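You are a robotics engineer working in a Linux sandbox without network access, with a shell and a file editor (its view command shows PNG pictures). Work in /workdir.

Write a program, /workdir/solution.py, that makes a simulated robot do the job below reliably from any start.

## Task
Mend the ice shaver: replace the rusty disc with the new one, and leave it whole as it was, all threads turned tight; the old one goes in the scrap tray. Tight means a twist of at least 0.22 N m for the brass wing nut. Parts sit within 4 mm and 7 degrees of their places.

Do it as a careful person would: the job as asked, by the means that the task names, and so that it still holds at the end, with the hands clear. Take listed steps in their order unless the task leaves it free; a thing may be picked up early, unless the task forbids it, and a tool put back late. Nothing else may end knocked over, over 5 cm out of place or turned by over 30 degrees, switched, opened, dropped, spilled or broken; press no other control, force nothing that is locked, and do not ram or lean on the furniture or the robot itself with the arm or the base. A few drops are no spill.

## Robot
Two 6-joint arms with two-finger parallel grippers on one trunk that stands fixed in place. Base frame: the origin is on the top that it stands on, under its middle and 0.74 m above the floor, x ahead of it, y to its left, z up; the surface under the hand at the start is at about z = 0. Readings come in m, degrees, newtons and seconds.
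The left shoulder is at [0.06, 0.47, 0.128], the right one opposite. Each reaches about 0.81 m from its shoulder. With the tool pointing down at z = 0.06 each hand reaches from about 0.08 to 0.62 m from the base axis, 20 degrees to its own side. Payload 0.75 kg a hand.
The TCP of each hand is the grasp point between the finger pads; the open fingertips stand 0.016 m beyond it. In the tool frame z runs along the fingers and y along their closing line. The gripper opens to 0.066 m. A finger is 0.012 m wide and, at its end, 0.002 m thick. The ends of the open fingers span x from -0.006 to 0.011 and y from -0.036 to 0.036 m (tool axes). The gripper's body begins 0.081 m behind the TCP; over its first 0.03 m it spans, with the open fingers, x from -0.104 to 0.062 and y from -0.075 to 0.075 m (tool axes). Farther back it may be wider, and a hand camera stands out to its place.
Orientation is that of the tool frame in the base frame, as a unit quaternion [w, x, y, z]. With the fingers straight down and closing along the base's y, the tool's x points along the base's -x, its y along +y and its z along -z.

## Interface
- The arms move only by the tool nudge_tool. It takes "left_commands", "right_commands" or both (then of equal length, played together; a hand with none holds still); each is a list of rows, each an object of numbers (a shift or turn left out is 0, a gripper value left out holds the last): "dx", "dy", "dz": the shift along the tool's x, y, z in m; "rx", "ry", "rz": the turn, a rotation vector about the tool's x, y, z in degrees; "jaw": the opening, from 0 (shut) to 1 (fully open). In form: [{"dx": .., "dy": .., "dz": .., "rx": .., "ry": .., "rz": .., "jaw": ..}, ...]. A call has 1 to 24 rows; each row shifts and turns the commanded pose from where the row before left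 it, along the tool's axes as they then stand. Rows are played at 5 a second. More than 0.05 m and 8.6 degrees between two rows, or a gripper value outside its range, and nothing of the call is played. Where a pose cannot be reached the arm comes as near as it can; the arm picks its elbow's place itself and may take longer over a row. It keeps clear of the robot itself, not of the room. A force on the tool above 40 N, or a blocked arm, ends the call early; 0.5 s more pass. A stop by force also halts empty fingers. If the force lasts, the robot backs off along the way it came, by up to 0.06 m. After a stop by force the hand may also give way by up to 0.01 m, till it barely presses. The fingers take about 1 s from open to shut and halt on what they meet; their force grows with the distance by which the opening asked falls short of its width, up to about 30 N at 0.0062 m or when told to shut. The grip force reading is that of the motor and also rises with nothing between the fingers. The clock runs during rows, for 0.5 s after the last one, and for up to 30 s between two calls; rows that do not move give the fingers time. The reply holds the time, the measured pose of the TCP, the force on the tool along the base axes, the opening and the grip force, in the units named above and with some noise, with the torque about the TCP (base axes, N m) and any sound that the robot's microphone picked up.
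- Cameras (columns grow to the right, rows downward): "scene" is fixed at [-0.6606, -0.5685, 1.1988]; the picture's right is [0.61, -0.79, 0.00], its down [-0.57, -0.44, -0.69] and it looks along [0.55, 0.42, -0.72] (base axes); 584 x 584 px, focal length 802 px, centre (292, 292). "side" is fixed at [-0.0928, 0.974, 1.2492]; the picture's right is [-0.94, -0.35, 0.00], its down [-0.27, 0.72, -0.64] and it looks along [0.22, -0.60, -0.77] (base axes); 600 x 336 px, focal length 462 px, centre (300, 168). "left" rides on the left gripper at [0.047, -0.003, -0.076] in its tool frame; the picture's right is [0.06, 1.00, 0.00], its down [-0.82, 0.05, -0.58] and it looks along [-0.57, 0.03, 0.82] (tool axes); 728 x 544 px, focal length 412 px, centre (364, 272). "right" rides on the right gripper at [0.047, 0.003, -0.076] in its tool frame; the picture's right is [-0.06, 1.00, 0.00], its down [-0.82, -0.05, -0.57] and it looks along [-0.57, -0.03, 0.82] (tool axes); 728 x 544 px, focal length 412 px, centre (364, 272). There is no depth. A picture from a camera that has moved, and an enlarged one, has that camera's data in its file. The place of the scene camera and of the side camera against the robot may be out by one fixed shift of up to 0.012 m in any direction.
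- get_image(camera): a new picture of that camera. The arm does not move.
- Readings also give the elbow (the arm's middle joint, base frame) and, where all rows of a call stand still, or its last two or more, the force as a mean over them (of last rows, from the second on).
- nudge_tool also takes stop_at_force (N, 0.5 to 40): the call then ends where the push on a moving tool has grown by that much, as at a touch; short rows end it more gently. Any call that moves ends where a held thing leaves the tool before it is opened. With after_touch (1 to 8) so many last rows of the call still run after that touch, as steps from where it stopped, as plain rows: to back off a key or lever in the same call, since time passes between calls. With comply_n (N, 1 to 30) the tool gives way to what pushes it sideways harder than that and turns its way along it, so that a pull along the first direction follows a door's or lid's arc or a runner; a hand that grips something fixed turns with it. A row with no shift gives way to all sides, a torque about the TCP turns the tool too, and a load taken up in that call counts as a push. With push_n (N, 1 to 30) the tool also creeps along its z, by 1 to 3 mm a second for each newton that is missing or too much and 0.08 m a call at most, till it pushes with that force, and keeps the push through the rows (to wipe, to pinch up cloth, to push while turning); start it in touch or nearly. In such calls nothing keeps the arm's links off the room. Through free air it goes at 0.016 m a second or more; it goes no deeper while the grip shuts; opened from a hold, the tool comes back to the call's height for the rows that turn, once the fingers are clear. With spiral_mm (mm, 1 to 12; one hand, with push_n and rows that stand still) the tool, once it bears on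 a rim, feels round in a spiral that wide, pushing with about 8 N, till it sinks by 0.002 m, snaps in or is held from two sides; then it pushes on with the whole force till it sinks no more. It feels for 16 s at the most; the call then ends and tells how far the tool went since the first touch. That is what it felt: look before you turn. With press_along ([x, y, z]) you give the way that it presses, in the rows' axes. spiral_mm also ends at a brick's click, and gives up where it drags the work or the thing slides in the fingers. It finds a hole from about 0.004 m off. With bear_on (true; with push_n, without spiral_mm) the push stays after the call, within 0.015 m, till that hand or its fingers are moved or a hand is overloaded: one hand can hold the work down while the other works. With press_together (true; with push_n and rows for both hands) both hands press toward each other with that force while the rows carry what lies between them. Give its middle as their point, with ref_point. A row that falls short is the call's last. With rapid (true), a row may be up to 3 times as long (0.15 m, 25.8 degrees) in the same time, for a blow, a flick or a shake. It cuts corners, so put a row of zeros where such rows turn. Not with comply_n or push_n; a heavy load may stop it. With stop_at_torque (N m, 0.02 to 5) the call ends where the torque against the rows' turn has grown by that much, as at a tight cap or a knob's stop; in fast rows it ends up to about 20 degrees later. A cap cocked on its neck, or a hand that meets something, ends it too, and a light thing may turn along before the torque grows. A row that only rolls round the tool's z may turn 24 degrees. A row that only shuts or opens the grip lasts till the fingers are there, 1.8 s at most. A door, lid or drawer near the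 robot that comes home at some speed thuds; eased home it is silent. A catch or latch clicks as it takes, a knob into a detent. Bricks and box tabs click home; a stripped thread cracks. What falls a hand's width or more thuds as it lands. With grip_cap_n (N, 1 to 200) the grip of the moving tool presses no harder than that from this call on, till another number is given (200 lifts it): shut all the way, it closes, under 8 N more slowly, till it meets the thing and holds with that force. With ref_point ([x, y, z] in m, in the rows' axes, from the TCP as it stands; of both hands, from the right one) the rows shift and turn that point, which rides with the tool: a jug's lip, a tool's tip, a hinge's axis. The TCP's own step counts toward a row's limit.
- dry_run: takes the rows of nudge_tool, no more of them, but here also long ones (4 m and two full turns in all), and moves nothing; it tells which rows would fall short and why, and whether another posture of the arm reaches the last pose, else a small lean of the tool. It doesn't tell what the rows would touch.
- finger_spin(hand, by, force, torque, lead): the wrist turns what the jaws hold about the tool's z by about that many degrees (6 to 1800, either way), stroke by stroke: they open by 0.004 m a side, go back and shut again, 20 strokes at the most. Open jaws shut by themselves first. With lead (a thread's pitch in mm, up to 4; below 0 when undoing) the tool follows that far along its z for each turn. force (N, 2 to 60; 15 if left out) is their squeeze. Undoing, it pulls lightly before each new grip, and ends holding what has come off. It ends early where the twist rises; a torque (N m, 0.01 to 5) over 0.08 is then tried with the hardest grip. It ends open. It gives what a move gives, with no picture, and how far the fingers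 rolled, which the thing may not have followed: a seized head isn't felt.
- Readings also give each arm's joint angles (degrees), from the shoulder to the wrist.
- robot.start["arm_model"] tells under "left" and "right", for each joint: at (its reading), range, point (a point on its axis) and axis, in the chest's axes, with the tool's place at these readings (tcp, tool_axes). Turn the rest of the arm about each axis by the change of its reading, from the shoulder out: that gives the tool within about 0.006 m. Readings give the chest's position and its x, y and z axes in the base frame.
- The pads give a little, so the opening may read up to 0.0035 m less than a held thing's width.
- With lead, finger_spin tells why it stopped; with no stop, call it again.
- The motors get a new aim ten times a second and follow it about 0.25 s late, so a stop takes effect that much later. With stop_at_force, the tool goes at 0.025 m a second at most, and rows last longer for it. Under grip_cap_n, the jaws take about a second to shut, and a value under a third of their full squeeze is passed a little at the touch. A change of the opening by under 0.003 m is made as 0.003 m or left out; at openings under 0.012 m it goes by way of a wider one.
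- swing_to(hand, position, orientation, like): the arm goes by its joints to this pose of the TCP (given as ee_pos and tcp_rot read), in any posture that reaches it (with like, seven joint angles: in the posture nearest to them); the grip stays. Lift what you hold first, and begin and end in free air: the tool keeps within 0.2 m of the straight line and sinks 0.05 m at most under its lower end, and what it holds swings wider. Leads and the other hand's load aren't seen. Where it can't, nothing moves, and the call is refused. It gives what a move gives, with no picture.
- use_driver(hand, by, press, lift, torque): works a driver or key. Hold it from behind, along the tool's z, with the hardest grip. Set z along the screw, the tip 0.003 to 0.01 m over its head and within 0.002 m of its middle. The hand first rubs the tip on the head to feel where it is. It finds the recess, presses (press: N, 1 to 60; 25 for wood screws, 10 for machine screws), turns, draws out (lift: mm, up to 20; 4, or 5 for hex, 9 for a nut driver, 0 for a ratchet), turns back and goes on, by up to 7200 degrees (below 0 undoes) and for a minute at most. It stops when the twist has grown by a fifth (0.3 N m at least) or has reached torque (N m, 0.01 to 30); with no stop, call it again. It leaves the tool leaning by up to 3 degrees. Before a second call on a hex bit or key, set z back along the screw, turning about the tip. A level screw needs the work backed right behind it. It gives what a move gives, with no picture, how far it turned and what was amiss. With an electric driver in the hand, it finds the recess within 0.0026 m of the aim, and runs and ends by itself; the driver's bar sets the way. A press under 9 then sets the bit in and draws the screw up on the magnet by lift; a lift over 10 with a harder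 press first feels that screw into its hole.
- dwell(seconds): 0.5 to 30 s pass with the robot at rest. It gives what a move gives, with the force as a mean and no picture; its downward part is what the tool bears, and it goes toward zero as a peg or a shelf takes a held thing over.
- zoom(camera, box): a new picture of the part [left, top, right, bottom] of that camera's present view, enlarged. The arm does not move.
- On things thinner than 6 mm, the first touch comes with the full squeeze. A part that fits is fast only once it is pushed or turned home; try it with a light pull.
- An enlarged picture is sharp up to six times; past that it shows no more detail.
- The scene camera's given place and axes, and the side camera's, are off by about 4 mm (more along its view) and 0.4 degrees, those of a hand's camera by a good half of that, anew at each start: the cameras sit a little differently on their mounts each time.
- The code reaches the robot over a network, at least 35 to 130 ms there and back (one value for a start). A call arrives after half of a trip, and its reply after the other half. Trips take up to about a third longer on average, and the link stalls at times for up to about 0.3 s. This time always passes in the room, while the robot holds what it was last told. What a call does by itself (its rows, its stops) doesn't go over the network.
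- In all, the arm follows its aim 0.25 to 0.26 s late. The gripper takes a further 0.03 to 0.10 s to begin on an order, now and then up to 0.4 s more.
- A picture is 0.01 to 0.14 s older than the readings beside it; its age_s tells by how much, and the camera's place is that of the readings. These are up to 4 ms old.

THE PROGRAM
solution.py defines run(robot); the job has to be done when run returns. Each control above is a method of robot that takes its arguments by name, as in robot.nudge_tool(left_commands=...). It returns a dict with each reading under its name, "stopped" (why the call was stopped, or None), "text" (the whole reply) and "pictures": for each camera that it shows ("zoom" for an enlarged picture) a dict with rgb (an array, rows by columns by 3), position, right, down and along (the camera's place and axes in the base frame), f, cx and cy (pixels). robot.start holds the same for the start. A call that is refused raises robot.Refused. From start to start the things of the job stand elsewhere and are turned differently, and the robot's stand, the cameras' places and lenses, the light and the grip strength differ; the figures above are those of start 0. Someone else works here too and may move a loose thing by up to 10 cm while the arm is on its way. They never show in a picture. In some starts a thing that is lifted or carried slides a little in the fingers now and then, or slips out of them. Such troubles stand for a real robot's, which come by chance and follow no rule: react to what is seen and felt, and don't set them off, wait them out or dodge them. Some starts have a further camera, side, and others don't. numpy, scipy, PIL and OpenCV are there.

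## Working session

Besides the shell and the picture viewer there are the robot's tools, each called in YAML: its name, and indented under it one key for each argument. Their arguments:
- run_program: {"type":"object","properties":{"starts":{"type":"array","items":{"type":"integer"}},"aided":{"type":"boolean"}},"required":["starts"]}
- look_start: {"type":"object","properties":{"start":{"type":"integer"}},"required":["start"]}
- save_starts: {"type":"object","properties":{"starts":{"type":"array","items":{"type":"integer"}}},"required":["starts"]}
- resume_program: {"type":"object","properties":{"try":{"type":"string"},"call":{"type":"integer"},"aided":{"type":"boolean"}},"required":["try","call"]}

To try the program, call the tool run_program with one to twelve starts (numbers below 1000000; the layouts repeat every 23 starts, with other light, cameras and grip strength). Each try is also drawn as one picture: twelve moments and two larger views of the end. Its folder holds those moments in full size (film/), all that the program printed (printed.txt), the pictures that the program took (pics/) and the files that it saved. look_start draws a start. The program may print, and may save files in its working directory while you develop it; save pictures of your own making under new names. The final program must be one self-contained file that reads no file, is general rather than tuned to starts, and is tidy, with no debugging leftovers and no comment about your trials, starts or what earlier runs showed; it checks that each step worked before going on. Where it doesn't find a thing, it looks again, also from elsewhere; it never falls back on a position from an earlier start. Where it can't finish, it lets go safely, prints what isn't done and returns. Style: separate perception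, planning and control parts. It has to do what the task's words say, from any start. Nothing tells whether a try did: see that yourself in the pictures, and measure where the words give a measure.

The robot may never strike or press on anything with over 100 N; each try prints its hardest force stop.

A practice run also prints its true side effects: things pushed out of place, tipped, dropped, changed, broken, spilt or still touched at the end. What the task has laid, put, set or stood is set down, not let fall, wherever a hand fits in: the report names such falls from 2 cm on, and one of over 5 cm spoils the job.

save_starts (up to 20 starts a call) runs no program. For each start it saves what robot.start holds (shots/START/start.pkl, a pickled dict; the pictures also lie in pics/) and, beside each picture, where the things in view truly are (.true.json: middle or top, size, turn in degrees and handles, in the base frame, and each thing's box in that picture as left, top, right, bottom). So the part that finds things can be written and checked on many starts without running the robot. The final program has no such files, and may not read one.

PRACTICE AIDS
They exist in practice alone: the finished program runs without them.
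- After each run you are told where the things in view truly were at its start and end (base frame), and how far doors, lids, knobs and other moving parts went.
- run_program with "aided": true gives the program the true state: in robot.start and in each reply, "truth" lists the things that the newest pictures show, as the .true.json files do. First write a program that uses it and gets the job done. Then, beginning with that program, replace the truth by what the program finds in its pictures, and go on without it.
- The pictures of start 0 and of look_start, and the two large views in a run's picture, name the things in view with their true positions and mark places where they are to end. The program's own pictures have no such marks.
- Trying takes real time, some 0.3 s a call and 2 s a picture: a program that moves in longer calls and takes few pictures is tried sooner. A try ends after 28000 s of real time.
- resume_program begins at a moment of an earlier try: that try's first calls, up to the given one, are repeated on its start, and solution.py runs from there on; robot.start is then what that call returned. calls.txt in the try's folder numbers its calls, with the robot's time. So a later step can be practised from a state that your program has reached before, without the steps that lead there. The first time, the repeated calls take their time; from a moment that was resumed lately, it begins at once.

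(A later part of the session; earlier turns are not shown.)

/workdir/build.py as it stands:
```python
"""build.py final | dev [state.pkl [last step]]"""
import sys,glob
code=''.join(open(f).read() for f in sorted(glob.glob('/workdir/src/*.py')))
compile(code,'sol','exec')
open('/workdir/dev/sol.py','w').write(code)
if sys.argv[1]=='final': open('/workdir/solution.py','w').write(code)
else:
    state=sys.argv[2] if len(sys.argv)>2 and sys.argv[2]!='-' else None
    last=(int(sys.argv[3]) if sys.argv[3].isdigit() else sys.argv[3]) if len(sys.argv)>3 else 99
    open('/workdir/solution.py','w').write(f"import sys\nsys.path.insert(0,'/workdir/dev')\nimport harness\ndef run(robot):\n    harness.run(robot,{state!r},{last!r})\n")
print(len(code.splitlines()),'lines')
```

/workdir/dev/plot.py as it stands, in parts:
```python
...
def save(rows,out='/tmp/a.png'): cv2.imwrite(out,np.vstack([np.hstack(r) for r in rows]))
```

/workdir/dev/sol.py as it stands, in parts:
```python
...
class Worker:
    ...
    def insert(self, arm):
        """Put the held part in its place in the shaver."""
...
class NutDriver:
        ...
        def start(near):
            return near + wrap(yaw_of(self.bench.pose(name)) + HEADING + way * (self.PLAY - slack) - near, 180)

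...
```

run_program:
  starts: [258,259,260,261,262,263,264,265,266,267,268,269]

```text
start 258: the program ran to its end; ended at 1544 s after 1215 calls; force stops 1, the hardest at 40 N; side effects: none; picture: runs/045_start258/film.png
truly, at the start (base frame, m): new disc middle [0.181, 0.299, 0.009], turned 151.0 degrees; ice drum middle [0.13, 0.1, 0.112], turned -90.0 degrees; press spindle middle [0.13, 0.1, 0.146], turned -90.0 degrees; cross bar middle [0.13, 0.1, 0.163], turned -90.0 degrees; hand wheel middle [0.13, 0.099, 0.206], turned -90.0 degrees; brass wing nut middle [0.13, 0.178, 0.174], turned -90.0 degrees; brass wing nut middle [0.13, 0.022, 0.173], turned -90.0 degrees; rusty disc middle [0.13, 0.1, 0.091], turned -90.0 degrees; shave tray top [0.21, -0.27, 0.004], turned -90.0 degrees; shaver leaflet middle [0.4, 0.528, 0.133], turned -83.0 degrees; scrap tray middle [0.21, -0.27, 0.011], turned -90.0 degrees
truly, at the end (base frame, m): new disc middle [0.13, 0.099, 0.091], turned -90.0 degrees; ice drum middle [0.13, 0.1, 0.112], turned -90.0 degrees; press spindle middle [0.13, 0.101, 0.146], turned -90.0 degrees; cross bar middle [0.13, 0.101, 0.163], turned -90.0 degrees; hand wheel middle [0.13, 0.1, 0.206], turned -90.0 degrees; brass wing nut middle [0.13, 0.178, 0.174], turned -41.0 degrees; brass wing nut middle [0.13, 0.022, 0.174], turned -46.0 degrees; rusty disc middle [0.212, -0.269, 0.013], turned 90.0 degrees; shave tray top [0.21, -0.27, 0.004], turned -90.0 degrees; scrap tray middle [0.21, -0.27, 0.011], turned -90.0 degrees; shaver leaflet middle [0.4, 0.528, 0.133], turned -83.0 degrees
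find the shaver
calibrate the hands
look over the table
take off the hand wheel
take off the right wing nut
take off the left wing nut
take off the cross bar
take off the press spindle
take off the ice drum
take off the rusty disc
put the rusty disc in the scrap tray
fit the new disc
fit the ice drum
fit the press spindle
fit the cross bar
fit the left wing nut
    stopped in row 1 (left hand): the force on the tool passed its limit at 40 N (the readings are from after the stop); the commanded pose is now the measured one
fit the right wing nut
fit the hand wheel
check the shaver
Done.

start 259: the program ran to its end; ended at 1640 s after 1286 calls; force stops 0; side effects: none; picture: runs/045_start259/film.png
truly, at the start (base frame, m): new disc middle [0.118, 0.289, 0.009], turned 125.0 degrees; ice drum middle [0.08, 0.1, 0.112], turned -90.0 degrees; press spindle middle [0.08, 0.1, 0.146], turned -90.0 degrees; cross bar middle [0.08, 0.1, 0.163], turned -90.0 degrees; hand wheel middle [0.08, 0.099, 0.206], turned -90.0 degrees; brass wing nut middle [0.08, 0.178, 0.174], turned -90.0 degrees; brass wing nut middle [0.08, 0.022, 0.173], turned -90.0 degrees; rusty disc middle [0.08, 0.1, 0.091], turned -90.0 degrees; shave tray top [0.16, -0.27, 0.004], turned -90.0 degrees; shaver leaflet middle [0.34, 0.341, 0.133], turned -89.0 degrees; scrap tray middle [0.16, -0.27, 0.011], turned -90.0 degrees
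truly, at the end (base frame, m): new disc middle [0.08, 0.099, 0.091], turned 90.0 degrees; ice drum middle [0.08, 0.1, 0.112], turned -90.0 degrees; press spindle middle [0.08, 0.1, 0.146], turned -89.0 degrees; cross bar middle [0.081, 0.099, 0.163], turned -90.0 degrees; hand wheel middle [0.081, 0.099, 0.206], turned -89.0 degrees; brass wing nut middle [0.08, 0.178, 0.173], turned -60.0 degrees; brass wing nut middle [0.08, 0.022, 0.173], turned -47.0 degrees; rusty disc middle [0.161, -0.268, 0.013], turned 90.0 degrees; shave tray top [0.16, -0.27, 0.004], turned -90.0 degrees; scrap tray middle [0.16, -0.27, 0.011], turned -90.0 degrees; shaver leaflet middle [0.34, 0.341, 0.133], turned -89.0 degrees
find the shaver
calibrate the hands
look over the table
take off the hand wheel
take off the right wing nut
take off the left wing nut
take off the cross bar
take off the press spindle
take off the ice drum
take off the rusty disc
put the rusty disc in the scrap tray
fit the new disc
fit the ice drum
fit the press spindle
fit the cross bar
fit the left wing nut
fit the right wing nut
    the right wing nut lies askew in the fingers
fit the hand wheel
check the shaver
Done.

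start 260: the program ran to its end; ended at 1651 s after 1310 calls; force stops 0; side effects: none; picture: runs/045_start260/film.png
truly, at the start (base frame, m): new disc middle [0.138, 0.299, 0.009], turned -24.0 degrees; ice drum middle [0.08, 0.1, 0.112], turned -90.0 degrees; press spindle middle [0.08, 0.1, 0.146], turned -90.0 degrees; cross bar middle [0.08, 0.1, 0.163], turned -90.0 degrees; hand wheel middle [0.08, 0.099, 0.206], turned -90.0 degrees; brass wing nut middle [0.08, 0.178, 0.174], turned -90.0 degrees; brass wing nut middle [0.08, 0.022, 0.173], turned -90.0 degrees; shave tray top [0.16, -0.27, 0.004], turned -90.0 degrees; shaver leaflet middle [0.333, 0.432, 0.133], turned -93.0 degrees; scrap tray middle [0.16, -0.27, 0.011], turned -90.0 degrees
truly, at the end (base frame, m): new disc middle [0.08, 0.099, 0.091], turned -90.0 degrees; ice drum middle [0.08, 0.1, 0.112], turned -90.0 degrees; press spindle middle [0.08, 0.1, 0.146], turned -90.0 degrees; cross bar middle [0.08, 0.1, 0.163], turned -90.0 degrees; hand wheel middle [0.08, 0.099, 0.206], turned -90.0 degrees; brass wing nut middle [0.08, 0.178, 0.174], turned -55.0 degrees; brass wing nut middle [0.08, 0.022, 0.174], turned -48.0 degrees; rusty disc middle [0.162, -0.268, 0.013], turned 90.0 degrees; shave tray top [0.16, -0.27, 0.004], turned -90.0 degrees; scrap tray middle [0.16, -0.27, 0.011], turned -90.0 degrees; shaver leaflet middle [0.333, 0.432, 0.133], turned -93.0 degrees
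find the shaver
calibrate the hands
look over the table
take off the hand wheel
take off the right wing nut
take off the left wing nut
take off the cross bar
take off the press spindle
take off the ice drum
take off the rusty disc
put the rusty disc in the scrap tray
fit the new disc
fit the ice drum
fit the press spindle
fit the cross bar
fit the left wing nut
fit the right wing nut
fit the hand wheel
    the hand wheel is not where it was
check the shaver
Done.

start 261: the program ran to its end; ended at 1485 s after 1199 calls; force stops 0; side effects: none; picture: runs/045_start261/film.png
truly, at the start (base frame, m): new disc middle [0.29, 0.147, 0.009], turned -37.0 degrees; ice drum middle [0.13, 0.05, 0.112], turned -90.0 degrees; press spindle middle [0.13, 0.05, 0.146], turned -90.0 degrees; cross bar middle [0.13, 0.05, 0.163], turned -90.0 degrees; hand wheel middle [0.13, 0.049, 0.206], turned -90.0 degrees; brass wing nut middle [0.13, 0.128, 0.174], turned -90.0 degrees; brass wing nut middle [0.13, -0.028, 0.173], turned -90.0 degrees; rusty disc middle [0.13, 0.05, 0.091], turned -90.0 degrees; shave tray top [0.21, -0.32, 0.004], turned -90.0 degrees; scrap tray middle [0.21, -0.32, 0.011], turned -90.0 degrees; shaver leaflet middle [0.502, 0.358, 0.133], turned -96.0 degrees
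truly, at the end (base frame, m): new disc middle [0.13, 0.05, 0.091], turned -90.0 degrees; ice drum middle [0.13, 0.049, 0.112], turned -90.0 degrees; press spindle middle [0.13, 0.049, 0.146], turned -90.0 degrees; cross bar middle [0.131, 0.049, 0.163], turned -90.0 degrees; hand wheel middle [0.131, 0.049, 0.206], turned -90.0 degrees; brass wing nut middle [0.13, 0.128, 0.174], turned -21.0 degrees; brass wing nut middle [0.13, -0.028, 0.174], turned -52.0 degrees; rusty disc middle [0.211, -0.319, 0.013], turned 90.0 degrees; shave tray top [0.21, -0.32, 0.004], turned -90.0 degrees; scrap tray middle [0.21, -0.32, 0.011], turned -90.0 degrees; shaver leaflet middle [0.502, 0.358, 0.133], turned -96.0 degrees
find the shaver
calibrate the hands
look over the table
take off the hand wheel
    stopped in row 14 (left hand): the held thing left the tool; the commanded pose is now the measured one
take off the right wing nut
take off the left wing nut
take off the cross bar
take off the press spindle
take off the ice drum
take off the rusty disc
put the rusty disc in the scrap tray
fit the new disc
fit the ice drum
fit the press spindle
    stopped in row 6 (left hand): the held thing left the tool; the commanded pose is now the measured one
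fit the cross bar
fit the left wing nut
fit the right wing nut
fit the hand wheel
check the shaver
Done.

start 262: the program ran to its end; ended at 1407 s after 1142 calls; force stops 0; side effects: none; picture: runs/045_start262/film.png
truly, at the start (base frame, m): new disc middle [0.042, 0.28, 0.009], turned -177.0 degrees; ice drum middle [0.13, 0.1, 0.112], turned -90.0 degrees; press spindle middle [0.13, 0.1, 0.146], turned -90.0 degrees; cross bar middle [0.13, 0.1, 0.163], turned -90.0 degrees; hand wheel middle [0.13, 0.099, 0.206], turned -90.0 degrees; brass wing nut middle [0.13, 0.178, 0.174], turned -90.0 degrees; brass wing nut middle [0.13, 0.022, 0.173], turned -90.0 degrees; shave tray top [0.21, -0.27, 0.004], turned -90.0 degrees; shaver leaflet middle [0.368, 0.54, 0.133], turned -84.0 degrees; scrap tray middle [0.21, -0.27, 0.011], turned -90.0 degrees
truly, at the end (base frame, m): new disc middle [0.13, 0.099, 0.091], turned -90.0 degrees; ice drum middle [0.131, 0.101, 0.112], turned -89.0 degrees; press spindle middle [0.13, 0.1, 0.146], turned -90.0 degrees; cross bar middle [0.13, 0.1, 0.163], turned -90.0 degrees; hand wheel middle [0.131, 0.1, 0.206], turned -90.0 degrees; brass wing nut middle [0.13, 0.178, 0.174], turned -50.0 degrees; brass wing nut middle [0.13, 0.022, 0.173], turned -52.0 degrees; rusty disc middle [0.211, -0.269, 0.013], turned 90.0 degrees; shave tray top [0.21, -0.27, 0.004], turned -90.0 degrees; scrap tray middle [0.21, -0.27, 0.011], turned -90.0 degrees; shaver leaflet middle [0.368, 0.54, 0.133], turned -84.0 degrees
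find the shaver
calibrate the hands
look over the table
take off the hand wheel
take off the right wing nut
take off the left wing nut
take off the cross bar
take off the press spindle
take off the ice drum
take off the rusty disc
put the rusty disc in the scrap tray
fit the new disc
fit the ice drum
fit the press spindle
fit the cross bar
fit the left wing nut
fit the right wing nut
fit the hand wheel
check the shaver
Done.

start 263: the program ran to its end; ended at 1511 s after 1223 calls; force stops 1, the hardest at 40 N; side effects: none; picture: runs/045_start263/film.png
truly, at the start (base frame, m): new disc middle [0.246, 0.369, 0.009], turned -33.0 degrees; ice drum middle [0.13, 0.1, 0.112], turned -90.0 degrees; press spindle middle [0.13, 0.1, 0.146], turned -90.0 degrees; cross bar middle [0.13, 0.1, 0.163], turned -90.0 degrees; hand wheel middle [0.13, 0.099, 0.206], turned -90.0 degrees; brass wing nut middle [0.13, 0.178, 0.174], turned -90.0 degrees; brass wing nut middle [0.13, 0.022, 0.173], turned -90.0 degrees; rusty disc middle [0.13, 0.1, 0.091], turned -90.0 degrees; shave tray top [0.21, -0.27, 0.004], turned -90.0 degrees; shaver leaflet middle [0.466, 0.434, 0.133], turned -85.0 degrees; scrap tray middle [0.21, -0.27, 0.011], turned -90.0 degrees
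truly, at the end (base frame, m): new disc middle [0.13, 0.099, 0.091], turned -90.0 degrees; ice drum middle [0.13, 0.1, 0.112], turned -90.0 degrees; press spindle middle [0.131, 0.099, 0.146], turned -90.0 degrees; cross bar middle [0.13, 0.099, 0.163], turned -90.0 degrees; hand wheel middle [0.13, 0.098, 0.206], turned -90.0 degrees; brass wing nut middle [0.13, 0.178, 0.174], turned -39.0 degrees; brass wing nut middle [0.13, 0.022, 0.174], turned -47.0 degrees; rusty disc middle [0.21, -0.27, 0.013], turned 90.0 degrees; shave tray top [0.21, -0.27, 0.004], turned -90.0 degrees; scrap tray middle [0.21, -0.27, 0.011], turned -90.0 degrees; shaver leaflet middle [0.466, 0.434, 0.133], turned -85.0 degrees
find the shaver
calibrate the hands
look over the table
take off the hand wheel
take off the right wing nut
take off the left wing nut
take off the cross bar
take off the press spindle
take off the ice drum
take off the rusty disc
    stopped in row 7 (left hand): the held thing left the tool; the commanded pose is now the measured one
put the rusty disc in the scrap tray
fit the new disc
    stopped in row 6 (left hand): the held thing left the tool; the commanded pose is now the measured one
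fit the ice drum
fit the press spindle
fit the cross bar
fit the left wing nut
    stopped in row 1 (left hand): the force on the tool passed its limit at 40 N (the readings are from after the stop); the commanded pose is now the measured one
fit the right wing nut
fit the hand wheel
check the shaver
Done.

start 264: the program ran to its end; ended at 1587 s after 1235 calls; force stops 0; side effects: none; picture: runs/045_start264/film.png
truly, at the start (base frame, m): new disc middle [0.112, 0.302, 0.009], turned 76.0 degrees; ice drum middle [0.13, 0.1, 0.112], turned -90.0 degrees; press spindle middle [0.13, 0.1, 0.146], turned -90.0 degrees; cross bar middle [0.13, 0.1, 0.163], turned -90.0 degrees; hand wheel middle [0.13, 0.099, 0.206], turned -90.0 degrees; brass wing nut middle [0.13, 0.178, 0.174], turned -90.0 degrees; brass wing nut middle [0.13, 0.022, 0.173], turned -90.0 degrees; shave tray top [0.21, -0.27, 0.004], turned -90.0 degrees; shaver leaflet middle [0.416, 0.386, 0.133], turned -106.0 degrees; scrap tray middle [0.21, -0.27, 0.011], turned -90.0 degrees
truly, at the end (base frame, m): new disc middle [0.13, 0.099, 0.091], turned 90.0 degrees; ice drum middle [0.13, 0.1, 0.112], turned -90.0 degrees; press spindle middle [0.131, 0.101, 0.147], turned -90.0 degrees; cross bar middle [0.131, 0.1, 0.163], turned -90.0 degrees; hand wheel middle [0.131, 0.1, 0.206], turned -90.0 degrees; brass wing nut middle [0.13, 0.178, 0.174], turned 142.0 degrees; brass wing nut middle [0.13, 0.022, 0.174], turned -47.0 degrees; rusty disc middle [0.211, -0.268, 0.013], turned 90.0 degrees; shave tray top [0.21, -0.27, 0.004], turned -90.0 degrees; scrap tray middle [0.21, -0.27, 0.011], turned -90.0 degrees; shaver leaflet middle [0.416, 0.386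, 0.133], turned -106.0 degrees
find the shaver
calibrate the hands
look over the table
take off the hand wheel
take off the right wing nut
take off the left wing nut
take off the cross bar
take off the press spindle
take off the ice drum
take off the rusty disc
put the rusty disc in the scrap tray
    the rusty disc is not where it was
fit the new disc
fit the ice drum
fit the press spindle
fit the cross bar
fit the left wing nut
fit the right wing nut
fit the hand wheel
check the shaver
Done.

start 265: the program ran to its end; ended at 1443 s after 1096 calls; force stops 0; side effects: none; picture: runs/045_start265/film.png
truly, at the start (base frame, m): new disc middle [0.201, 0.264, 0.009], turned -60.0 degrees; ice drum middle [0.13, 0.1, 0.112], turned -90.0 degrees; press spindle middle [0.13, 0.1, 0.146], turned -90.0 degrees; cross bar middle [0.13, 0.1, 0.163], turned -90.0 degrees; hand wheel middle [0.13, 0.099, 0.206], turned -90.0 degrees; brass wing nut middle [0.13, 0.178, 0.174], turned -90.0 degrees; brass wing nut middle [0.13, 0.022, 0.173], turned -90.0 degrees; shave tray top [0.21, -0.27, 0.004], turned -90.0 degrees; shaver leaflet middle [0.513, 0.399, 0.133], turned -91.0 degrees; scrap tray middle [0.21, -0.27, 0.011], turned -90.0 degrees
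truly, at the end (base frame, m): new disc middle [0.131, 0.099, 0.091], turned -90.0 degrees; ice drum middle [0.131, 0.099, 0.112], turned -90.0 degrees; press spindle middle [0.131, 0.1, 0.146], turned -90.0 degrees; cross bar middle [0.131, 0.1, 0.163], turned -90.0 degrees; hand wheel middle [0.13, 0.099, 0.206], turned -90.0 degrees; brass wing nut middle [0.13, 0.178, 0.174], turned -54.0 degrees; brass wing nut middle [0.13, 0.022, 0.174], turned -45.0 degrees; rusty disc middle [0.21, -0.27, 0.013], turned 90.0 degrees; shave tray top [0.21, -0.27, 0.004], turned -90.0 degrees; scrap tray middle [0.21, -0.27, 0.011], turned -90.0 degrees
find the shaver
calibrate the hands
look over the table
take off the hand wheel
take off the right wing nut
take off the left wing nut
take off the cross bar
take off the press spindle
take off the ice drum
take off the rusty disc
put the rusty disc in the scrap tray
fit the new disc
fit the ice drum
fit the press spindle
fit the cross bar
fit the left wing nut
fit the right wing nut
fit the hand wheel
check the shaver
Done.

start 266: the program ran to its end; ended at 1505 s after 1118 calls; force stops 0; side effects: none; picture: runs/045_start266/film.png
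truly, at the start (base frame, m): new disc middle [0.286, 0.085, 0.009], turned 26.0 degrees; ice drum middle [0.13, 0.1, 0.112], turned -90.0 degrees; press spindle middle [0.13, 0.1, 0.146], turned -90.0 degrees; cross bar middle [0.13, 0.1, 0.163], turned -90.0 degrees; hand wheel middle [0.13, 0.099, 0.206], turned -90.0 degrees; brass wing nut middle [0.13, 0.178, 0.174], turned -90.0 degrees; brass wing nut middle [0.13, 0.022, 0.173], turned -90.0 degrees; shave tray top [0.21, -0.27, 0.004], turned -90.0 degrees; shaver leaflet middle [0.465, 0.435, 0.133], turned -84.0 degrees; scrap tray middle [0.21, -0.27, 0.011], turned -90.0 degrees
truly, at the end (base frame, m): new disc middle [0.13, 0.099, 0.091], turned 90.0 degrees; ice drum middle [0.13, 0.1, 0.112], turned -90.0 degrees; press spindle middle [0.13, 0.099, 0.146], turned -90.0 degrees; cross bar middle [0.131, 0.099, 0.163], turned -90.0 degrees; hand wheel middle [0.131, 0.098, 0.206], turned -90.0 degrees; brass wing nut middle [0.13, 0.178, 0.174], turned -39.0 degrees; brass wing nut middle [0.13, 0.022, 0.174], turned -49.0 degrees; rusty disc middle [0.21, -0.269, 0.013], turned 90.0 degrees; shave tray top [0.21, -0.27, 0.004], turned -90.0 degrees; scrap tray middle [0.21, -0.27, 0.011], turned -90.0 degrees; shaver leaflet middle [0.465, 0.435, 0.133], turned -84.0 degrees
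find the shaver
calibrate the hands
look over the table
take off the hand wheel
take off the right wing nut
take off the left wing nut
take off the cross bar
take off the press spindle
take off the ice drum
take off the rusty disc
put the rusty disc in the scrap tray
fit the new disc
fit the ice drum
fit the press spindle
fit the cross bar
fit the left wing nut
fit the right wing nut
fit the hand wheel
check the shaver
Done.

start 267: the program ran to its end; ended at 1579 s after 1177 calls; force stops 0; side effects: none; picture: runs/045_start267/film.png
truly, at the start (base frame, m): new disc middle [0.238, 0.356, 0.009], turned 90.0 degrees; ice drum middle [0.13, 0.1, 0.112], turned -90.0 degrees; press spindle middle [0.13, 0.1, 0.146], turned -90.0 degrees; cross bar middle [0.13, 0.1, 0.163], turned -90.0 degrees; hand wheel middle [0.13, 0.099, 0.206], turned -90.0 degrees; brass wing nut middle [0.13, 0.178, 0.174], turned -90.0 degrees; brass wing nut middle [0.13, 0.022, 0.173], turned -90.0 degrees; shave tray top [0.21, -0.27, 0.004], turned -90.0 degrees; shaver leaflet middle [0.459, 0.406, 0.133], turned -79.0 degrees; scrap tray middle [0.21, -0.27, 0.011], turned -90.0 degrees
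truly, at the end (base frame, m): new disc middle [0.13, 0.099, 0.091], turned 90.0 degrees; ice drum middle [0.13, 0.1, 0.112], turned -90.0 degrees; press spindle middle [0.13, 0.099, 0.146], turned -90.0 degrees; cross bar middle [0.13, 0.1, 0.163], turned -90.0 degrees; hand wheel middle [0.131, 0.1, 0.206], turned -90.0 degrees; brass wing nut middle [0.13, 0.178, 0.173], turned 127.0 degrees; brass wing nut middle [0.13, 0.022, 0.173], turned 115.0 degrees; rusty disc middle [0.211, -0.269, 0.013], turned 90.0 degrees; shave tray top [0.21, -0.27, 0.004], turned -90.0 degrees; scrap tray middle [0.21, -0.27, 0.011], turned -90.0 degrees; shaver leaflet middle [0.459, 0.406, 0.133], turned -79.0 degrees
find the shaver
calibrate the hands
look over the table
take off the hand wheel
take off the right wing nut
take off the left wing nut
    the left wing nut is not seen at the shaver
    stopped in row 1 (left hand): the held thing left the tool; the commanded pose is now the measured one
take off the cross bar
take off the press spindle
take off the ice drum
take off the rusty disc
put the rusty disc in the scrap tray
fit the new disc
fit the ice drum
fit the press spindle
fit the cross bar
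fit the left wing nut
fit the right wing nut
fit the hand wheel
check the shaver
Done.

start 268: the program ran to its end; ended at 1396 s after 1133 calls; force stops 0; side effects: none; picture: runs/045_start268/film.png
truly, at the start (base frame, m): new disc middle [0.234, 0.371, 0.009], turned -124.0 degrees; ice drum middle [0.13, 0.1, 0.112], turned -90.0 degrees; press spindle middle [0.13, 0.1, 0.146], turned -90.0 degrees; cross bar middle [0.13, 0.1, 0.163], turned -90.0 degrees; hand wheel middle [0.13, 0.099, 0.206], turned -90.0 degrees; brass wing nut middle [0.13, 0.178, 0.174], turned -90.0 degrees; brass wing nut middle [0.13, 0.022, 0.173], turned -90.0 degrees; shave tray top [0.21, -0.27, 0.004], turned -90.0 degrees; shaver leaflet middle [0.481, 0.473, 0.133], turned -90.0 degrees; scrap tray middle [0.21, -0.27, 0.011], turned -90.0 degrees
truly, at the end (base frame, m): new disc middle [0.131, 0.1, 0.091], turned -90.0 degrees; ice drum middle [0.13, 0.1, 0.112], turned -90.0 degrees; press spindle middle [0.13, 0.1, 0.146], turned -90.0 degrees; cross bar middle [0.13, 0.099, 0.163], turned -89.0 degrees; hand wheel middle [0.13, 0.099, 0.206], turned -90.0 degrees; brass wing nut middle [0.13, 0.178, 0.174], turned 131.0 degrees; brass wing nut middle [0.13, 0.022, 0.174], turned -44.0 degrees; rusty disc middle [0.21, -0.269, 0.013], turned 90.0 degrees; shave tray top [0.21, -0.27, 0.004], turned -90.0 degrees; scrap tray middle [0.21, -0.27, 0.011], turned -90.0 degrees
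find the shaver
calibrate the hands
look over the table
take off the hand wheel
take off the right wing nut
take off the left wing nut
take off the cross bar
take off the press spindle
take off the ice drum
take off the rusty disc
put the rusty disc in the scrap tray
fit the new disc
fit the ice drum
fit the press spindle
fit the cross bar
fit the left wing nut
fit the right wing nut
fit the hand wheel
check the shaver
Done.

start 269: the program ran to its end; ended at 1435 s after 1103 calls; force stops 0; side effects: none; picture: runs/045_start269/film.png
truly, at the start (base frame, m): new disc middle [0.222, 0.348, 0.009], turned 39.0 degrees; ice drum middle [0.13, 0.1, 0.112], turned -90.0 degrees; press spindle middle [0.13, 0.1, 0.146], turned -90.0 degrees; cross bar middle [0.13, 0.1, 0.163], turned -90.0 degrees; hand wheel middle [0.13, 0.099, 0.206], turned -90.0 degrees; brass wing nut middle [0.13, 0.178, 0.174], turned -90.0 degrees; brass wing nut middle [0.13, 0.022, 0.173], turned -90.0 degrees; rusty disc middle [0.13, 0.1, 0.091], turned -90.0 degrees; shave tray top [0.21, -0.27, 0.004], turned -90.0 degrees; shaver leaflet middle [0.472, 0.456, 0.133], turned -83.0 degrees; scrap tray middle [0.21, -0.27, 0.011], turned -90.0 degrees
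truly, at the end (base frame, m): new disc middle [0.13, 0.1, 0.091], turned 90.0 degrees; ice drum middle [0.13, 0.099, 0.112], turned -90.0 degrees; press spindle middle [0.13, 0.1, 0.146], turned -90.0 degrees; cross bar middle [0.131, 0.099, 0.163], turned -90.0 degrees; hand wheel middle [0.131, 0.099, 0.206], turned -90.0 degrees; brass wing nut middle [0.13, 0.178, 0.173], turned 130.0 degrees; brass wing nut middle [0.13, 0.022, 0.174], turned 138.0 degrees; rusty disc middle [0.211, -0.268, 0.013], turned 90.0 degrees; shave tray top [0.21, -0.27, 0.004], turned -90.0 degrees; scrap tray middle [0.21, -0.27, 0.011], turned -90.0 degrees; shaver leaflet middle [0.472, 0.456, 0.133], turned -83.0 degrees
find the shaver
calibrate the hands
look over the table
take off the hand wheel
take off the right wing nut
take off the left wing nut
take off the cross bar
take off the press spindle
take off the ice drum
take off the rusty disc
put the rusty disc in the scrap tray
fit the new disc
fit the ice drum
fit the press spindle
    the press spindle is not where it was
fit the cross bar
fit the left wing nut
fit the right wing nut
fit the hand wheel
check the shaver
Done.
```

```bash
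cd /workdir && cp solution.py /tmp/solution_045.py && rm -rf /tmp/src_045 && cp -r src /tmp/src_045; grep -c . runs/045_start258/calls.txt; grep -v "nudge_tool$\|get_image$\|zoom$" runs/045_start258/calls.txt | head; for s in 258:760:960 263:790:990; do IFS=: read n a b <<< "$s"; echo; echo $n; awk -v a=$a -v b=$b '{d=$2-p; p=$2; if (NR>=a && NR<=b) { if ($4!="nudge_tool") printf "%s%s ", (substr($4,1,1)=="g" ? $1 : ""), substr($4,1,1); else printf "%.1f ", d}}' runs/045_start$n/calls.txt; done; grep -l "passed its limit" runs/03[0-9]*/printed.txt runs/04[0-4]*/printed.txt 2>/dev/null
```

```text
1215

258
1.5 0.8 0.8 0.8 0.8 0.9 0.7 0.8 0.9 0.8 0.8 1.0 0.8 0.7 0.9 0.8 0.8 777g z 2.0 1.9 781g z 1.7 5.2 1.2 786g 1.6 2.0 0.8 790g 1.1 0.8 0.8 0.8 0.8 0.9 1.4 1.8 799g 1.8 5.5 5.4 4.4 0.8 805g z 1.9 0.9 0.8 0.8 0.8 0.8 0.8 0.8 0.9 816g z 1.5 0.8 1.0 0.9 0.8 0.8 0.8 0.8 0.8 827g 6.4 5.5 5.0 1.3 832g 1.8 0.8 0.8 0.8 0.8 0.8 1.4 2.0 841g 2.1 3.6 844g 1.3 2.3 0.8 848g 1.1 0.8 0.8 0.8 0.8 0.8 1.4 1.8 857g 1.9 5.5 5.4 2.6 0.8 863g z 1.9 0.8 0.8 868g z 1.6 0.8 0.8 0.8 0.9 0.8 2.2 0.8 0.8 0.8 1.4 2.2 882g z 1.5 0.8 0.9 0.8 1.6 2.6 1.6 2.4 0.8 0.8 1.6 2.4 1.6 2.4 1.6 2.4 1.6 2.5 0.8 0.8 0.8 0.8 1.6 2.4 1.4 2.4 910g z 2.3 2.4 1.4 2.4 0.8 1.6 2.4 1.4 2.5 1.4 2.8 1.4 2.4 1.6 2.7 1.7 2.3 929g z 1.4 1.6 2.5 1.4 2.4 936g z 1.5 0.8 0.8 0.8 0.8 1.6 0.8 0.8 0.8 0.8 0.7 0.8 0.9 0.8 0.7 0.8 0.9 0.8 0.8 0.8 0.8 1.4 0.8 
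263
1.7 791g 1.6 3.6 0.8 795g z 1.9 0.7 799g z 1.4 0.7 0.8 1.2 0.8 0.7 0.8 0.8 0.7 0.8 811g 6.0 5.3 3.4 1.3 816g 1.9 0.8 0.8 0.8 0.8 0.7 1.2 1.9 825g 2.7 5.4 5.4 4.9 1.2 831g 1.3 2.3 0.8 835g 1.0 0.8 0.9 0.8 0.8 0.8 0.7 0.8 1.3 1.8 846g 1.7 4.0 0.8 850g z 1.7 853g z 1.4 0.9 0.7 0.8 0.7 0.8 0.8 2.1 0.8 0.7 1.8 2.2 867g z 1.5 1.5 2.2 1.5 2.4 0.8 0.7 0.8 0.8 0.7 1.6 2.3 1.6 2.3 1.6 2.5 1.5 2.4 0.8 1.5 2.4 1.5 2.4 892g z 1.5 0.8 1.5 2.4 1.6 2.4 1.6 2.3 1.4 2.4 1.6 2.4 1.3 2.4 0.7 1.6 2.3 1.4 2.3 913g z 1.7 0.7 0.8 0.8 0.7 1.6 2.4 1.3 2.4 924g z 1.3 0.8 0.8 0.7 0.8 1.5 0.8 0.8 0.7 0.8 0.7 0.8 0.8 0.7 0.8 0.7 0.8 0.8 0.7 0.8 1.4 0.7 948g z 1.4 0.8 0.8 0.7 0.8 0.7 1.6 0.7 0.8 0.8 0.7 0.8 0.7 0.8 0.7 0.8 0.7 0.8 0.8 0.7 0.8 1.3 1.8 973g z 6.1 1.2 977g 1.3 2.1 0.8 981g 1.0 0.8 0.8 0.7 0.8 1.3 1.8 989g 1.7 runs/034_start204/printed.txt
runs/034_start206/printed.txt
runs/034_start212/printed.txt
```

```bash
cd /workdir && grep -B7 -A2 "passed its limit" runs/034_start204/log.txt runs/034_start212/log.txt -h | grep -v "^--" | cut -c1-200 | head -22; cat > /tmp/crop.py <<'EOF'
import sys; sys.path.insert(0,'/workdir/dev')
sys.argv=['x']
import glob,os,numpy as np,cv2
from PIL import Image
def picfile(run,n):
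    calls=[int(l.split()[0]) for l in open(run+'/calls.txt') if l.split() and l.split()[-1] in('get_image','zoom')]
    files=sorted((f for f in glob.glob(run+'/pics/*.png') if not os.path.basename(f).startswith('000')),key=lambda f:int(os.path.basename(f).split('_')[0]))
    return dict(zip(calls[::-1],files[::-1]))[n]
rows=[]
for run,ns in (('045_start263',(795,799,800,853)),('045_start258',(805,816,817,868))):
    row=[]
    for n in ns:
        f=picfile('/workdir/runs/'+run,n); im=np.array(Image.open(f).convert('RGB'))
        if 'zoom' not in f: im=im[150:400,240:490]
        else: h,w=im.shape[:2]; im=im[:,(w-h)//2:(w+h)//2]
        row.append(cv2.resize(im,(380,380),interpolation=cv2.INTER_CUBIC))
    rows.append(np.hstack(row))
Image.fromarray(np.vstack(rows)).save('/tmp/a.png')
EOF
python3 /tmp/crop.py
```

```text
  [ 801   997] jaws 15.9 (-21.0 179.8 20.0 h-171.6 t0.2) F[ 1.0 -0.9  0.2]
  [ 803   999] check_load l left wing nut True (-21.4 179.8 53.3 y-80.5 t0.6) true(-22 180 52 y-82 t0) err(0.5 -0.1 0.5 y1) grip (-0.1 -0.2 19.0 h-91.1 t0.5) | lnut 0.98/115 0.1s
  [ 809  1018] travel l (0.3 78.2 208.2 h45.0 t0.0) 6 calls miss [-1.0 -0.3 -1.0 -0.2  0.1 -0.0] 0.3s
  [ 811  1018] measure l left wing nut  (1.2 78.3 189.7 y134.2 t0.8) true(1 78 190 y135 t0) err(0.2 0.5 -0.1 y-1) grip (-0.0 -0.1 19.1 h-89.2 t1.1) dT [ 0.0  0.1 -0.4 -0.0 -0.2  0.0] dW [-0.2 -0.2  0.
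  [ 813  1021] settle 2 [-0.5 -0.1  0.6 -0.3 -0.0 -0.2]
  [ 815  1021] measure l left wing nut  (0.6 78.8 173.8 y134.0 t0.3) true(1 78 173 y135 t1) err(-0.4 0.8 0.0 y-1) grip (-0.1 0.1 19.5 h-88.9 t0.7) dT [-0.1  0.3  0.2  0.1 -0.0 -0.0] dW [-0.1 -0.0  0.0
  [ 820  1025] settle 5 [ 0.4 -0.1 -0.4 -0.2 -0.0 -0.1]
  [ 824  1029] STOPPED stopped in row 1 (left hand): the force on the tool passed its limit at 40 N (the readings are from after the stop); the commanded pose is now the measured one | time_s: 1028.6 
  [ 824  1029] feel_to FAIL (-1.0 78.1 189.5 h44.9 t0.1) F[-0.3 -1.6 -0.2] lagz [-1.2  0.1 -0.4 -0.7] Fz [ 3.3  4.7 -0.1 -0.2] xy [ 1.0 -0.0]
    stopped in row 1 (left hand): the force on the tool passed its limit at 40 N (the readings are from after the stop); the commanded pose is now the measured one
  [ 830  1033] feel_to True (-1.6 78.5 229.2 h45.1 t0.2) F[-0.6  5.7 -4.2] lagz [ 2.4  2.0  1.1  0.4  0.3] Fz [-5.4 -5.7 -4.7 -5.9 -4.2] xy [ 0.6 -0.3]
  [ 831  1033] check_load l left wing nut True (-1.4 78.4 210.5 y152.6 t4.6) true(0 78 208 y155 t3) err(-0.8 1.0 0.6 y-2) grip (0.7 1.5 18.7 h-107.5 t4.7) | 0.74 0.91 0.61 0.94 0.95 /113 0.4s
  [1005  1246] jaws 15.9 (169.6 70.9 19.5 h-142.6 t0.2) F[ 0.8 -2.5 -0.4]
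  [1007  1248] check_load l right wing nut True (169.5 71.2 48.0 y-52.5 t0.5) true(170 71 48 y-52 t0) err(-0.5 0.2 0.2 y-1) grip (-0.0 -0.4 19.4 h-90.0 t0.6) | rnut 0.96/115 0.1s
  [1013  1269] travel l (0.5 -77.6 208.6 h45.0 t0.0) 6 calls miss [-0.5 -0.7  1.0  0.1  0.0 -0.2] 0.3s
  [1015  1269] measure l right wing nut  (0.7 -77.5 188.2 y136.7 t0.7) true(1 -78 188 y136 t0) err(-0.3 0.6 0.4 y1) grip (-0.1 -0.4 19.4 h-91.5 t0.5) dT [ 0.1 -0.1  0.0 -0.1 -0.0  0.1] dW [-0.0  0.2  
  [1019  1273] settle 4 [-0.2 -0.5  0.2  0.2  0.0 -0.0]
  [1021  1273] measure l right wing nut  (0.3 -77.3 174.4 y136.9 t0.5) true(0 -77 174 y136 t0) err(0.2 -0.3 0.6 y1) grip (-0.1 -0.5 19.3 h-91.7 t0.5) dT [-0.0  0.2 -0.2  0.1  0.1  0.1] dW [ 0.0 -0.1  
  [1027  1278] settle 6 [-0.1 -0.2  0.8 -0.0  0.1 -0.3]
  [1030  1281] STOPPED stopped in row 1 (left hand): the force on the tool passed its limit at 40 N (the readings are from after the stop); the commanded pose is now the measured one | time_s: 1280.8 
  [1030  1281] feel_to FAIL (-0.8 -77.9 190.4 h45.1 t0.0) F[-1.3 13.7 -5.9] lagz [-2.9 -0.8 -1.6] Fz [-6.1  2.4 -5.9] xy [ 1.1  0.2]
    stopped in row 1 (left hand): the force on the tool passed its limit at 40 N (the readings are from after the stop); the commanded pose is now the measured one
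```

View /tmp/a.png

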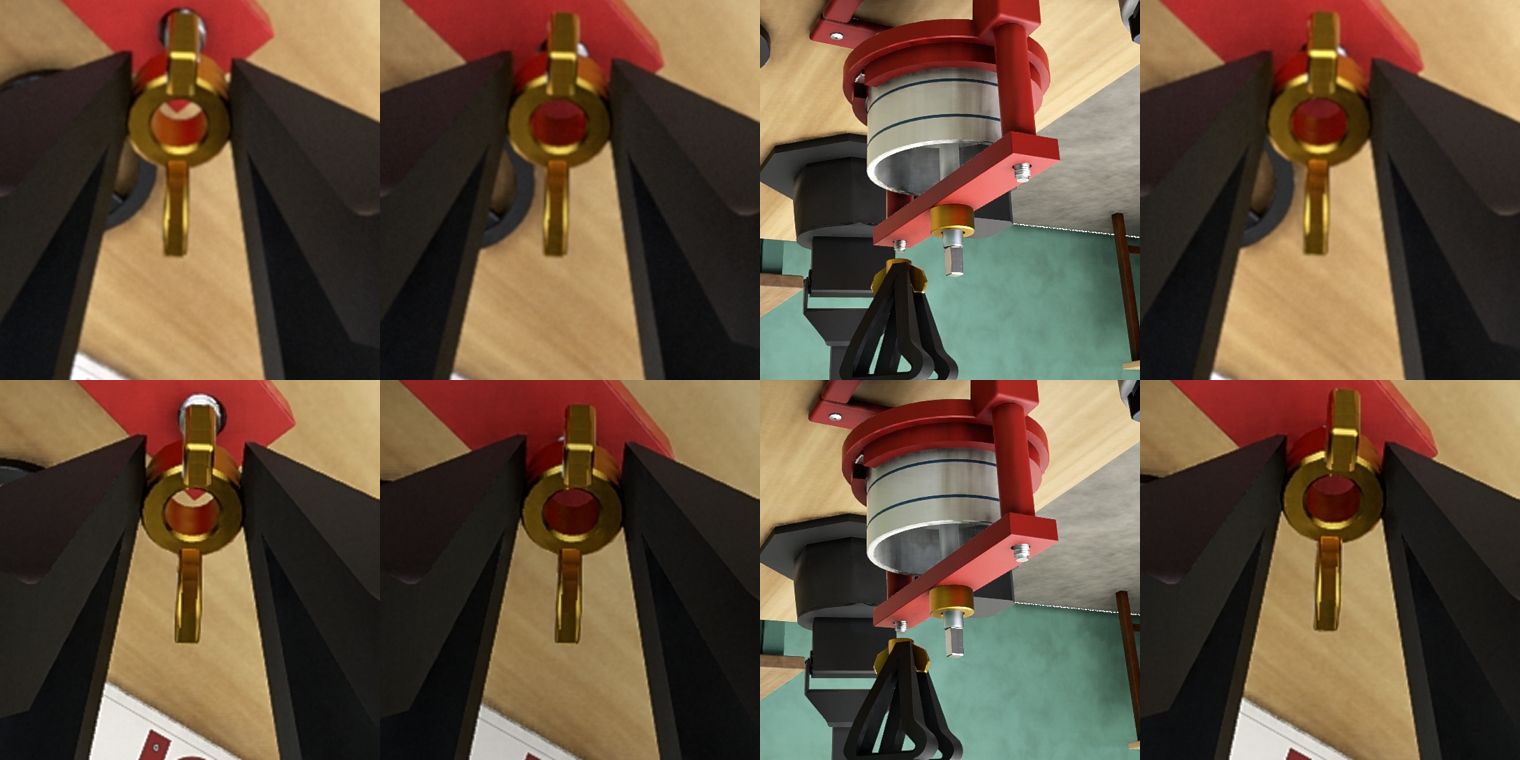

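```bash
cd /workdir && python3 - <<'EOF'
L=[l.split() for l in open('runs/045_start261/calls.txt')]
t=[float(l[1]) for l in L]; d=[0]+[b-a for a,b in zip(t,t[1:])]
for i in range(700,len(L)-5):
    if L[i][3]=='get_image' and L[i+1][3]=='zoom' and d[i-2]>0.95 and d[i-1]>1.5 and all(d[k]<1.0 and L[k][3]=='nudge_tool' for k in range(i-14,i-2)):
        print('release at',L[i-2][0],['%.1f'%x for x in d[i-24:i+4]])
from PIL import Image
ims=[Image.open(f'runs/045_start{s}/film.png').crop((120,600,520,1000)) for s in (261,263,267)]
W=Image.new('RGB',(1200,400)); [W.paste(im,(400*k,0)) for k,im in enumerate(ims)]; W.save('/tmp/a.png')
EOF
cat > exp/held.py <<'EOF'
import numpy as np
from scipy.spatial.transform import Rotation
def run(robot):
    def tw(r):
        w,x,y,z=r['left_tcp_rot']; R=Rotation.from_quat([x,y,z,w]).as_matrix()
        return -R[:,2]@np.array(r['left_wrist_torque'])
    go=lambda rows: robot.nudge_tool(left_commands=rows)
    print('width',robot.start['left_grip_width'],'held twist %.2f'%np.mean([tw(go([{}]*3)) for _ in range(6)]))
    out=[tw(go([{'rz':-4.0}])) for k in range(34)]
    print('undoing',' '.join('%.2f'%v for v in out))
    go([{'jaw':0.85}]); go([{}]*3); go([{'rz':4.0}]*3)
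    print('idle %.2f'%np.mean([tw(go([{}]*3)) for _ in range(6)]))
EOF
```

```text
release at 1135 ['0.8', '0.8', '0.7', '0.8', '0.7', '1.6', '0.9', '0.8', '0.8', '0.7', '0.8', '0.8', '0.7', '0.8', '0.7', '0.8', '0.8', '0.7', '0.8', '0.7', '0.8', '0.8', '1.3', '1.8', '0.1', '0.0', '6.8', '2.8']
```

View /tmp/a.png

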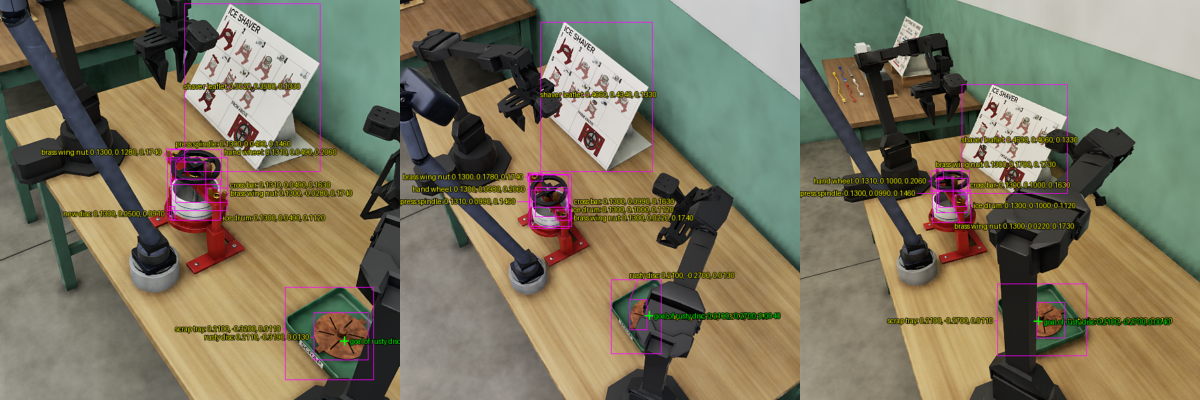

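```bash
cd /workdir && awk '{d=$2-p; p=$2; if (NR>=915 && NR<=985) { printf "%s:%s ", $1, ($4=="nudge_tool" ? sprintf("%.1f",d) : substr($4,1,1))}}' runs/045_start261/calls.txt; cp exp/held.py solution.py
```

```text
915:1.4 916:2.3 917:g 918:z 919:1.5 920:0.8 921:0.9 922:0.8 923:0.8 924:0.7 925:1.6 926:0.7 927:0.8 928:0.8 929:0.9 930:0.8 931:0.7 932:0.8 933:0.8 934:0.7 935:0.8 936:0.8 937:0.7 938:1.4 939:0.7 940:g 941:z 942:1.3 943:0.8 944:0.7 945:0.8 946:0.8 947:0.7 948:0.8 949:1.6 950:0.8 951:0.9 952:0.8 953:0.8 954:0.8 955:0.7 956:0.8 957:0.8 958:0.7 959:0.8 960:0.7 961:1.4 962:1.8 963:g 964:z 965:6.3 966:2.0 967:1.1 968:g 969:1.3 970:2.2 971:0.8 972:g 973:1.1 974:0.8 975:0.8 976:0.7 977:0.8 978:0.7 979:1.2 980:1.8 981:g 982:1.8 983:5.7 984:5.4 985:3.7 
```

resume_program:
  try: "045_start261"
  call: 960

```text
start 261: the program ran to its end; ended at 1258 s after 49 calls; force stops 0; side effects: none; picture: runs/046_start261/film.png
truly, at the start (base frame, m): new disc middle [0.29, 0.147, 0.009], turned -37.0 degrees; ice drum middle [0.13, 0.05, 0.112], turned -90.0 degrees; press spindle middle [0.13, 0.05, 0.146], turned -90.0 degrees; cross bar middle [0.13, 0.05, 0.163], turned -90.0 degrees; hand wheel middle [0.13, 0.049, 0.206], turned -90.0 degrees; brass wing nut middle [0.13, 0.128, 0.174], turned -90.0 degrees; brass wing nut middle [0.13, -0.028, 0.173], turned -90.0 degrees; rusty disc middle [0.13, 0.05, 0.091], turned -90.0 degrees; shave tray top [0.21, -0.32, 0.004], turned -90.0 degrees; scrap tray middle [0.21, -0.32, 0.011], turned -90.0 degrees; shaver leaflet middle [0.502, 0.358, 0.133], turned -96.0 degrees
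truly, at the end (base frame, m): new disc middle [0.13, 0.05, 0.091], turned -90.0 degrees; ice drum middle [0.13, 0.049, 0.112], turned -90.0 degrees; press spindle middle [0.13, 0.05, 0.146], turned -90.0 degrees; cross bar middle [0.131, 0.049, 0.163], turned -90.0 degrees; hand wheel middle [0.181, 0.273, 0.021], turned 29.0 degrees; brass wing nut middle [0.13, 0.128, 0.174], turned 48.0 degrees; brass wing nut middle [0.266, 0.24, 0.012], turned -111.0 degrees; rusty disc middle [0.211, -0.319, 0.013], turned 90.0 degrees; shave tray top [0.21, -0.32, 0.004], turned -90.0 degrees; scrap tray middle [0.21, -0.32, 0.011], turned -90.0 degrees; shaver leaflet middle [0.502, 0.358, 0.133], turned -96.0 degrees
width 0.0158 held twist 0.36
undoing -0.08 -0.06 0.01 -0.07 -0.25 -0.38 -0.32 -0.34 -0.31 -0.23 -0.18 -0.12 -0.12 -0.02 -0.03 -0.15 -0.32 -0.36 -0.35 -0.49 -0.37 -0.30 -0.12 -0.10 -0.08 -0.07 -0.11 -0.07 -0.07 -0.07 -0.08 -0.09 -0.09 -0.06
idle 0.01
```

```bash
cd /workdir && python3 build.py final && cmp solution.py /tmp/solution_045.py && cmp solution.py runs/045_start269/solution.py && echo "identical to the tested file"; python3 dev/lint.py; grep -n -i -E "open\(|pickle|truth|/workdir|/tmp|debug|TODO|trial|start [0-9]|run [0-9]" solution.py | head; grep -n "print(" solution.py
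```

```text
2479 lines
identical to the tested file
long lines: []
1364:def footprint(name):
1572:        room, under = self.room(arm, relief), footprint(arm.load.name)
1601:        return self.bench.bare[cells(apply(place, footprint(name)))].mean() > 0.97
2457:                print(f"    {failure}")
2470:            print(title)
2473:                print("Not done: " + "; ".join(title for title, _ in steps[index:]))
2475:        print("Done.")
```

```bash
cd /workdir && cmp solution.py runs/045_start269/solution.py && python3 -c "import solution; print('same as the tested file; run is', solution.run)" && grep -H "^    " runs/045_start*/printed.txt | cut -c6-110; rm -rf __pycache__
```

```text
same as the tested file; run is <function run at 0x7f723132ed40>
045_start258/printed.txt:    stopped in row 1 (left hand): the force on the tool passed its limit at 40 N
045_start259/printed.txt:    the right wing nut lies askew in the fingers
045_start260/printed.txt:    the hand wheel is not where it was
045_start261/printed.txt:    stopped in row 14 (left hand): the held thing left the tool; the commanded p
045_start261/printed.txt:    stopped in row 6 (left hand): the held thing left the tool; the commanded po
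045_start263/printed.txt:    stopped in row 7 (left hand): the held thing left the tool; the commanded po
045_start263/printed.txt:    stopped in row 6 (left hand): the held thing left the tool; the commanded po
045_start263/printed.txt:    stopped in row 1 (left hand): the force on the tool passed its limit at 40 N
045_start264/printed.txt:    the rusty disc is not where it was
045_start267/printed.txt:    the left wing nut is not seen at the shaver
045_start267/printed.txt:    stopped in row 1 (left hand): the held thing left the tool; the commanded po
045_start269/printed.txt:    the press spindle is not where it was
```

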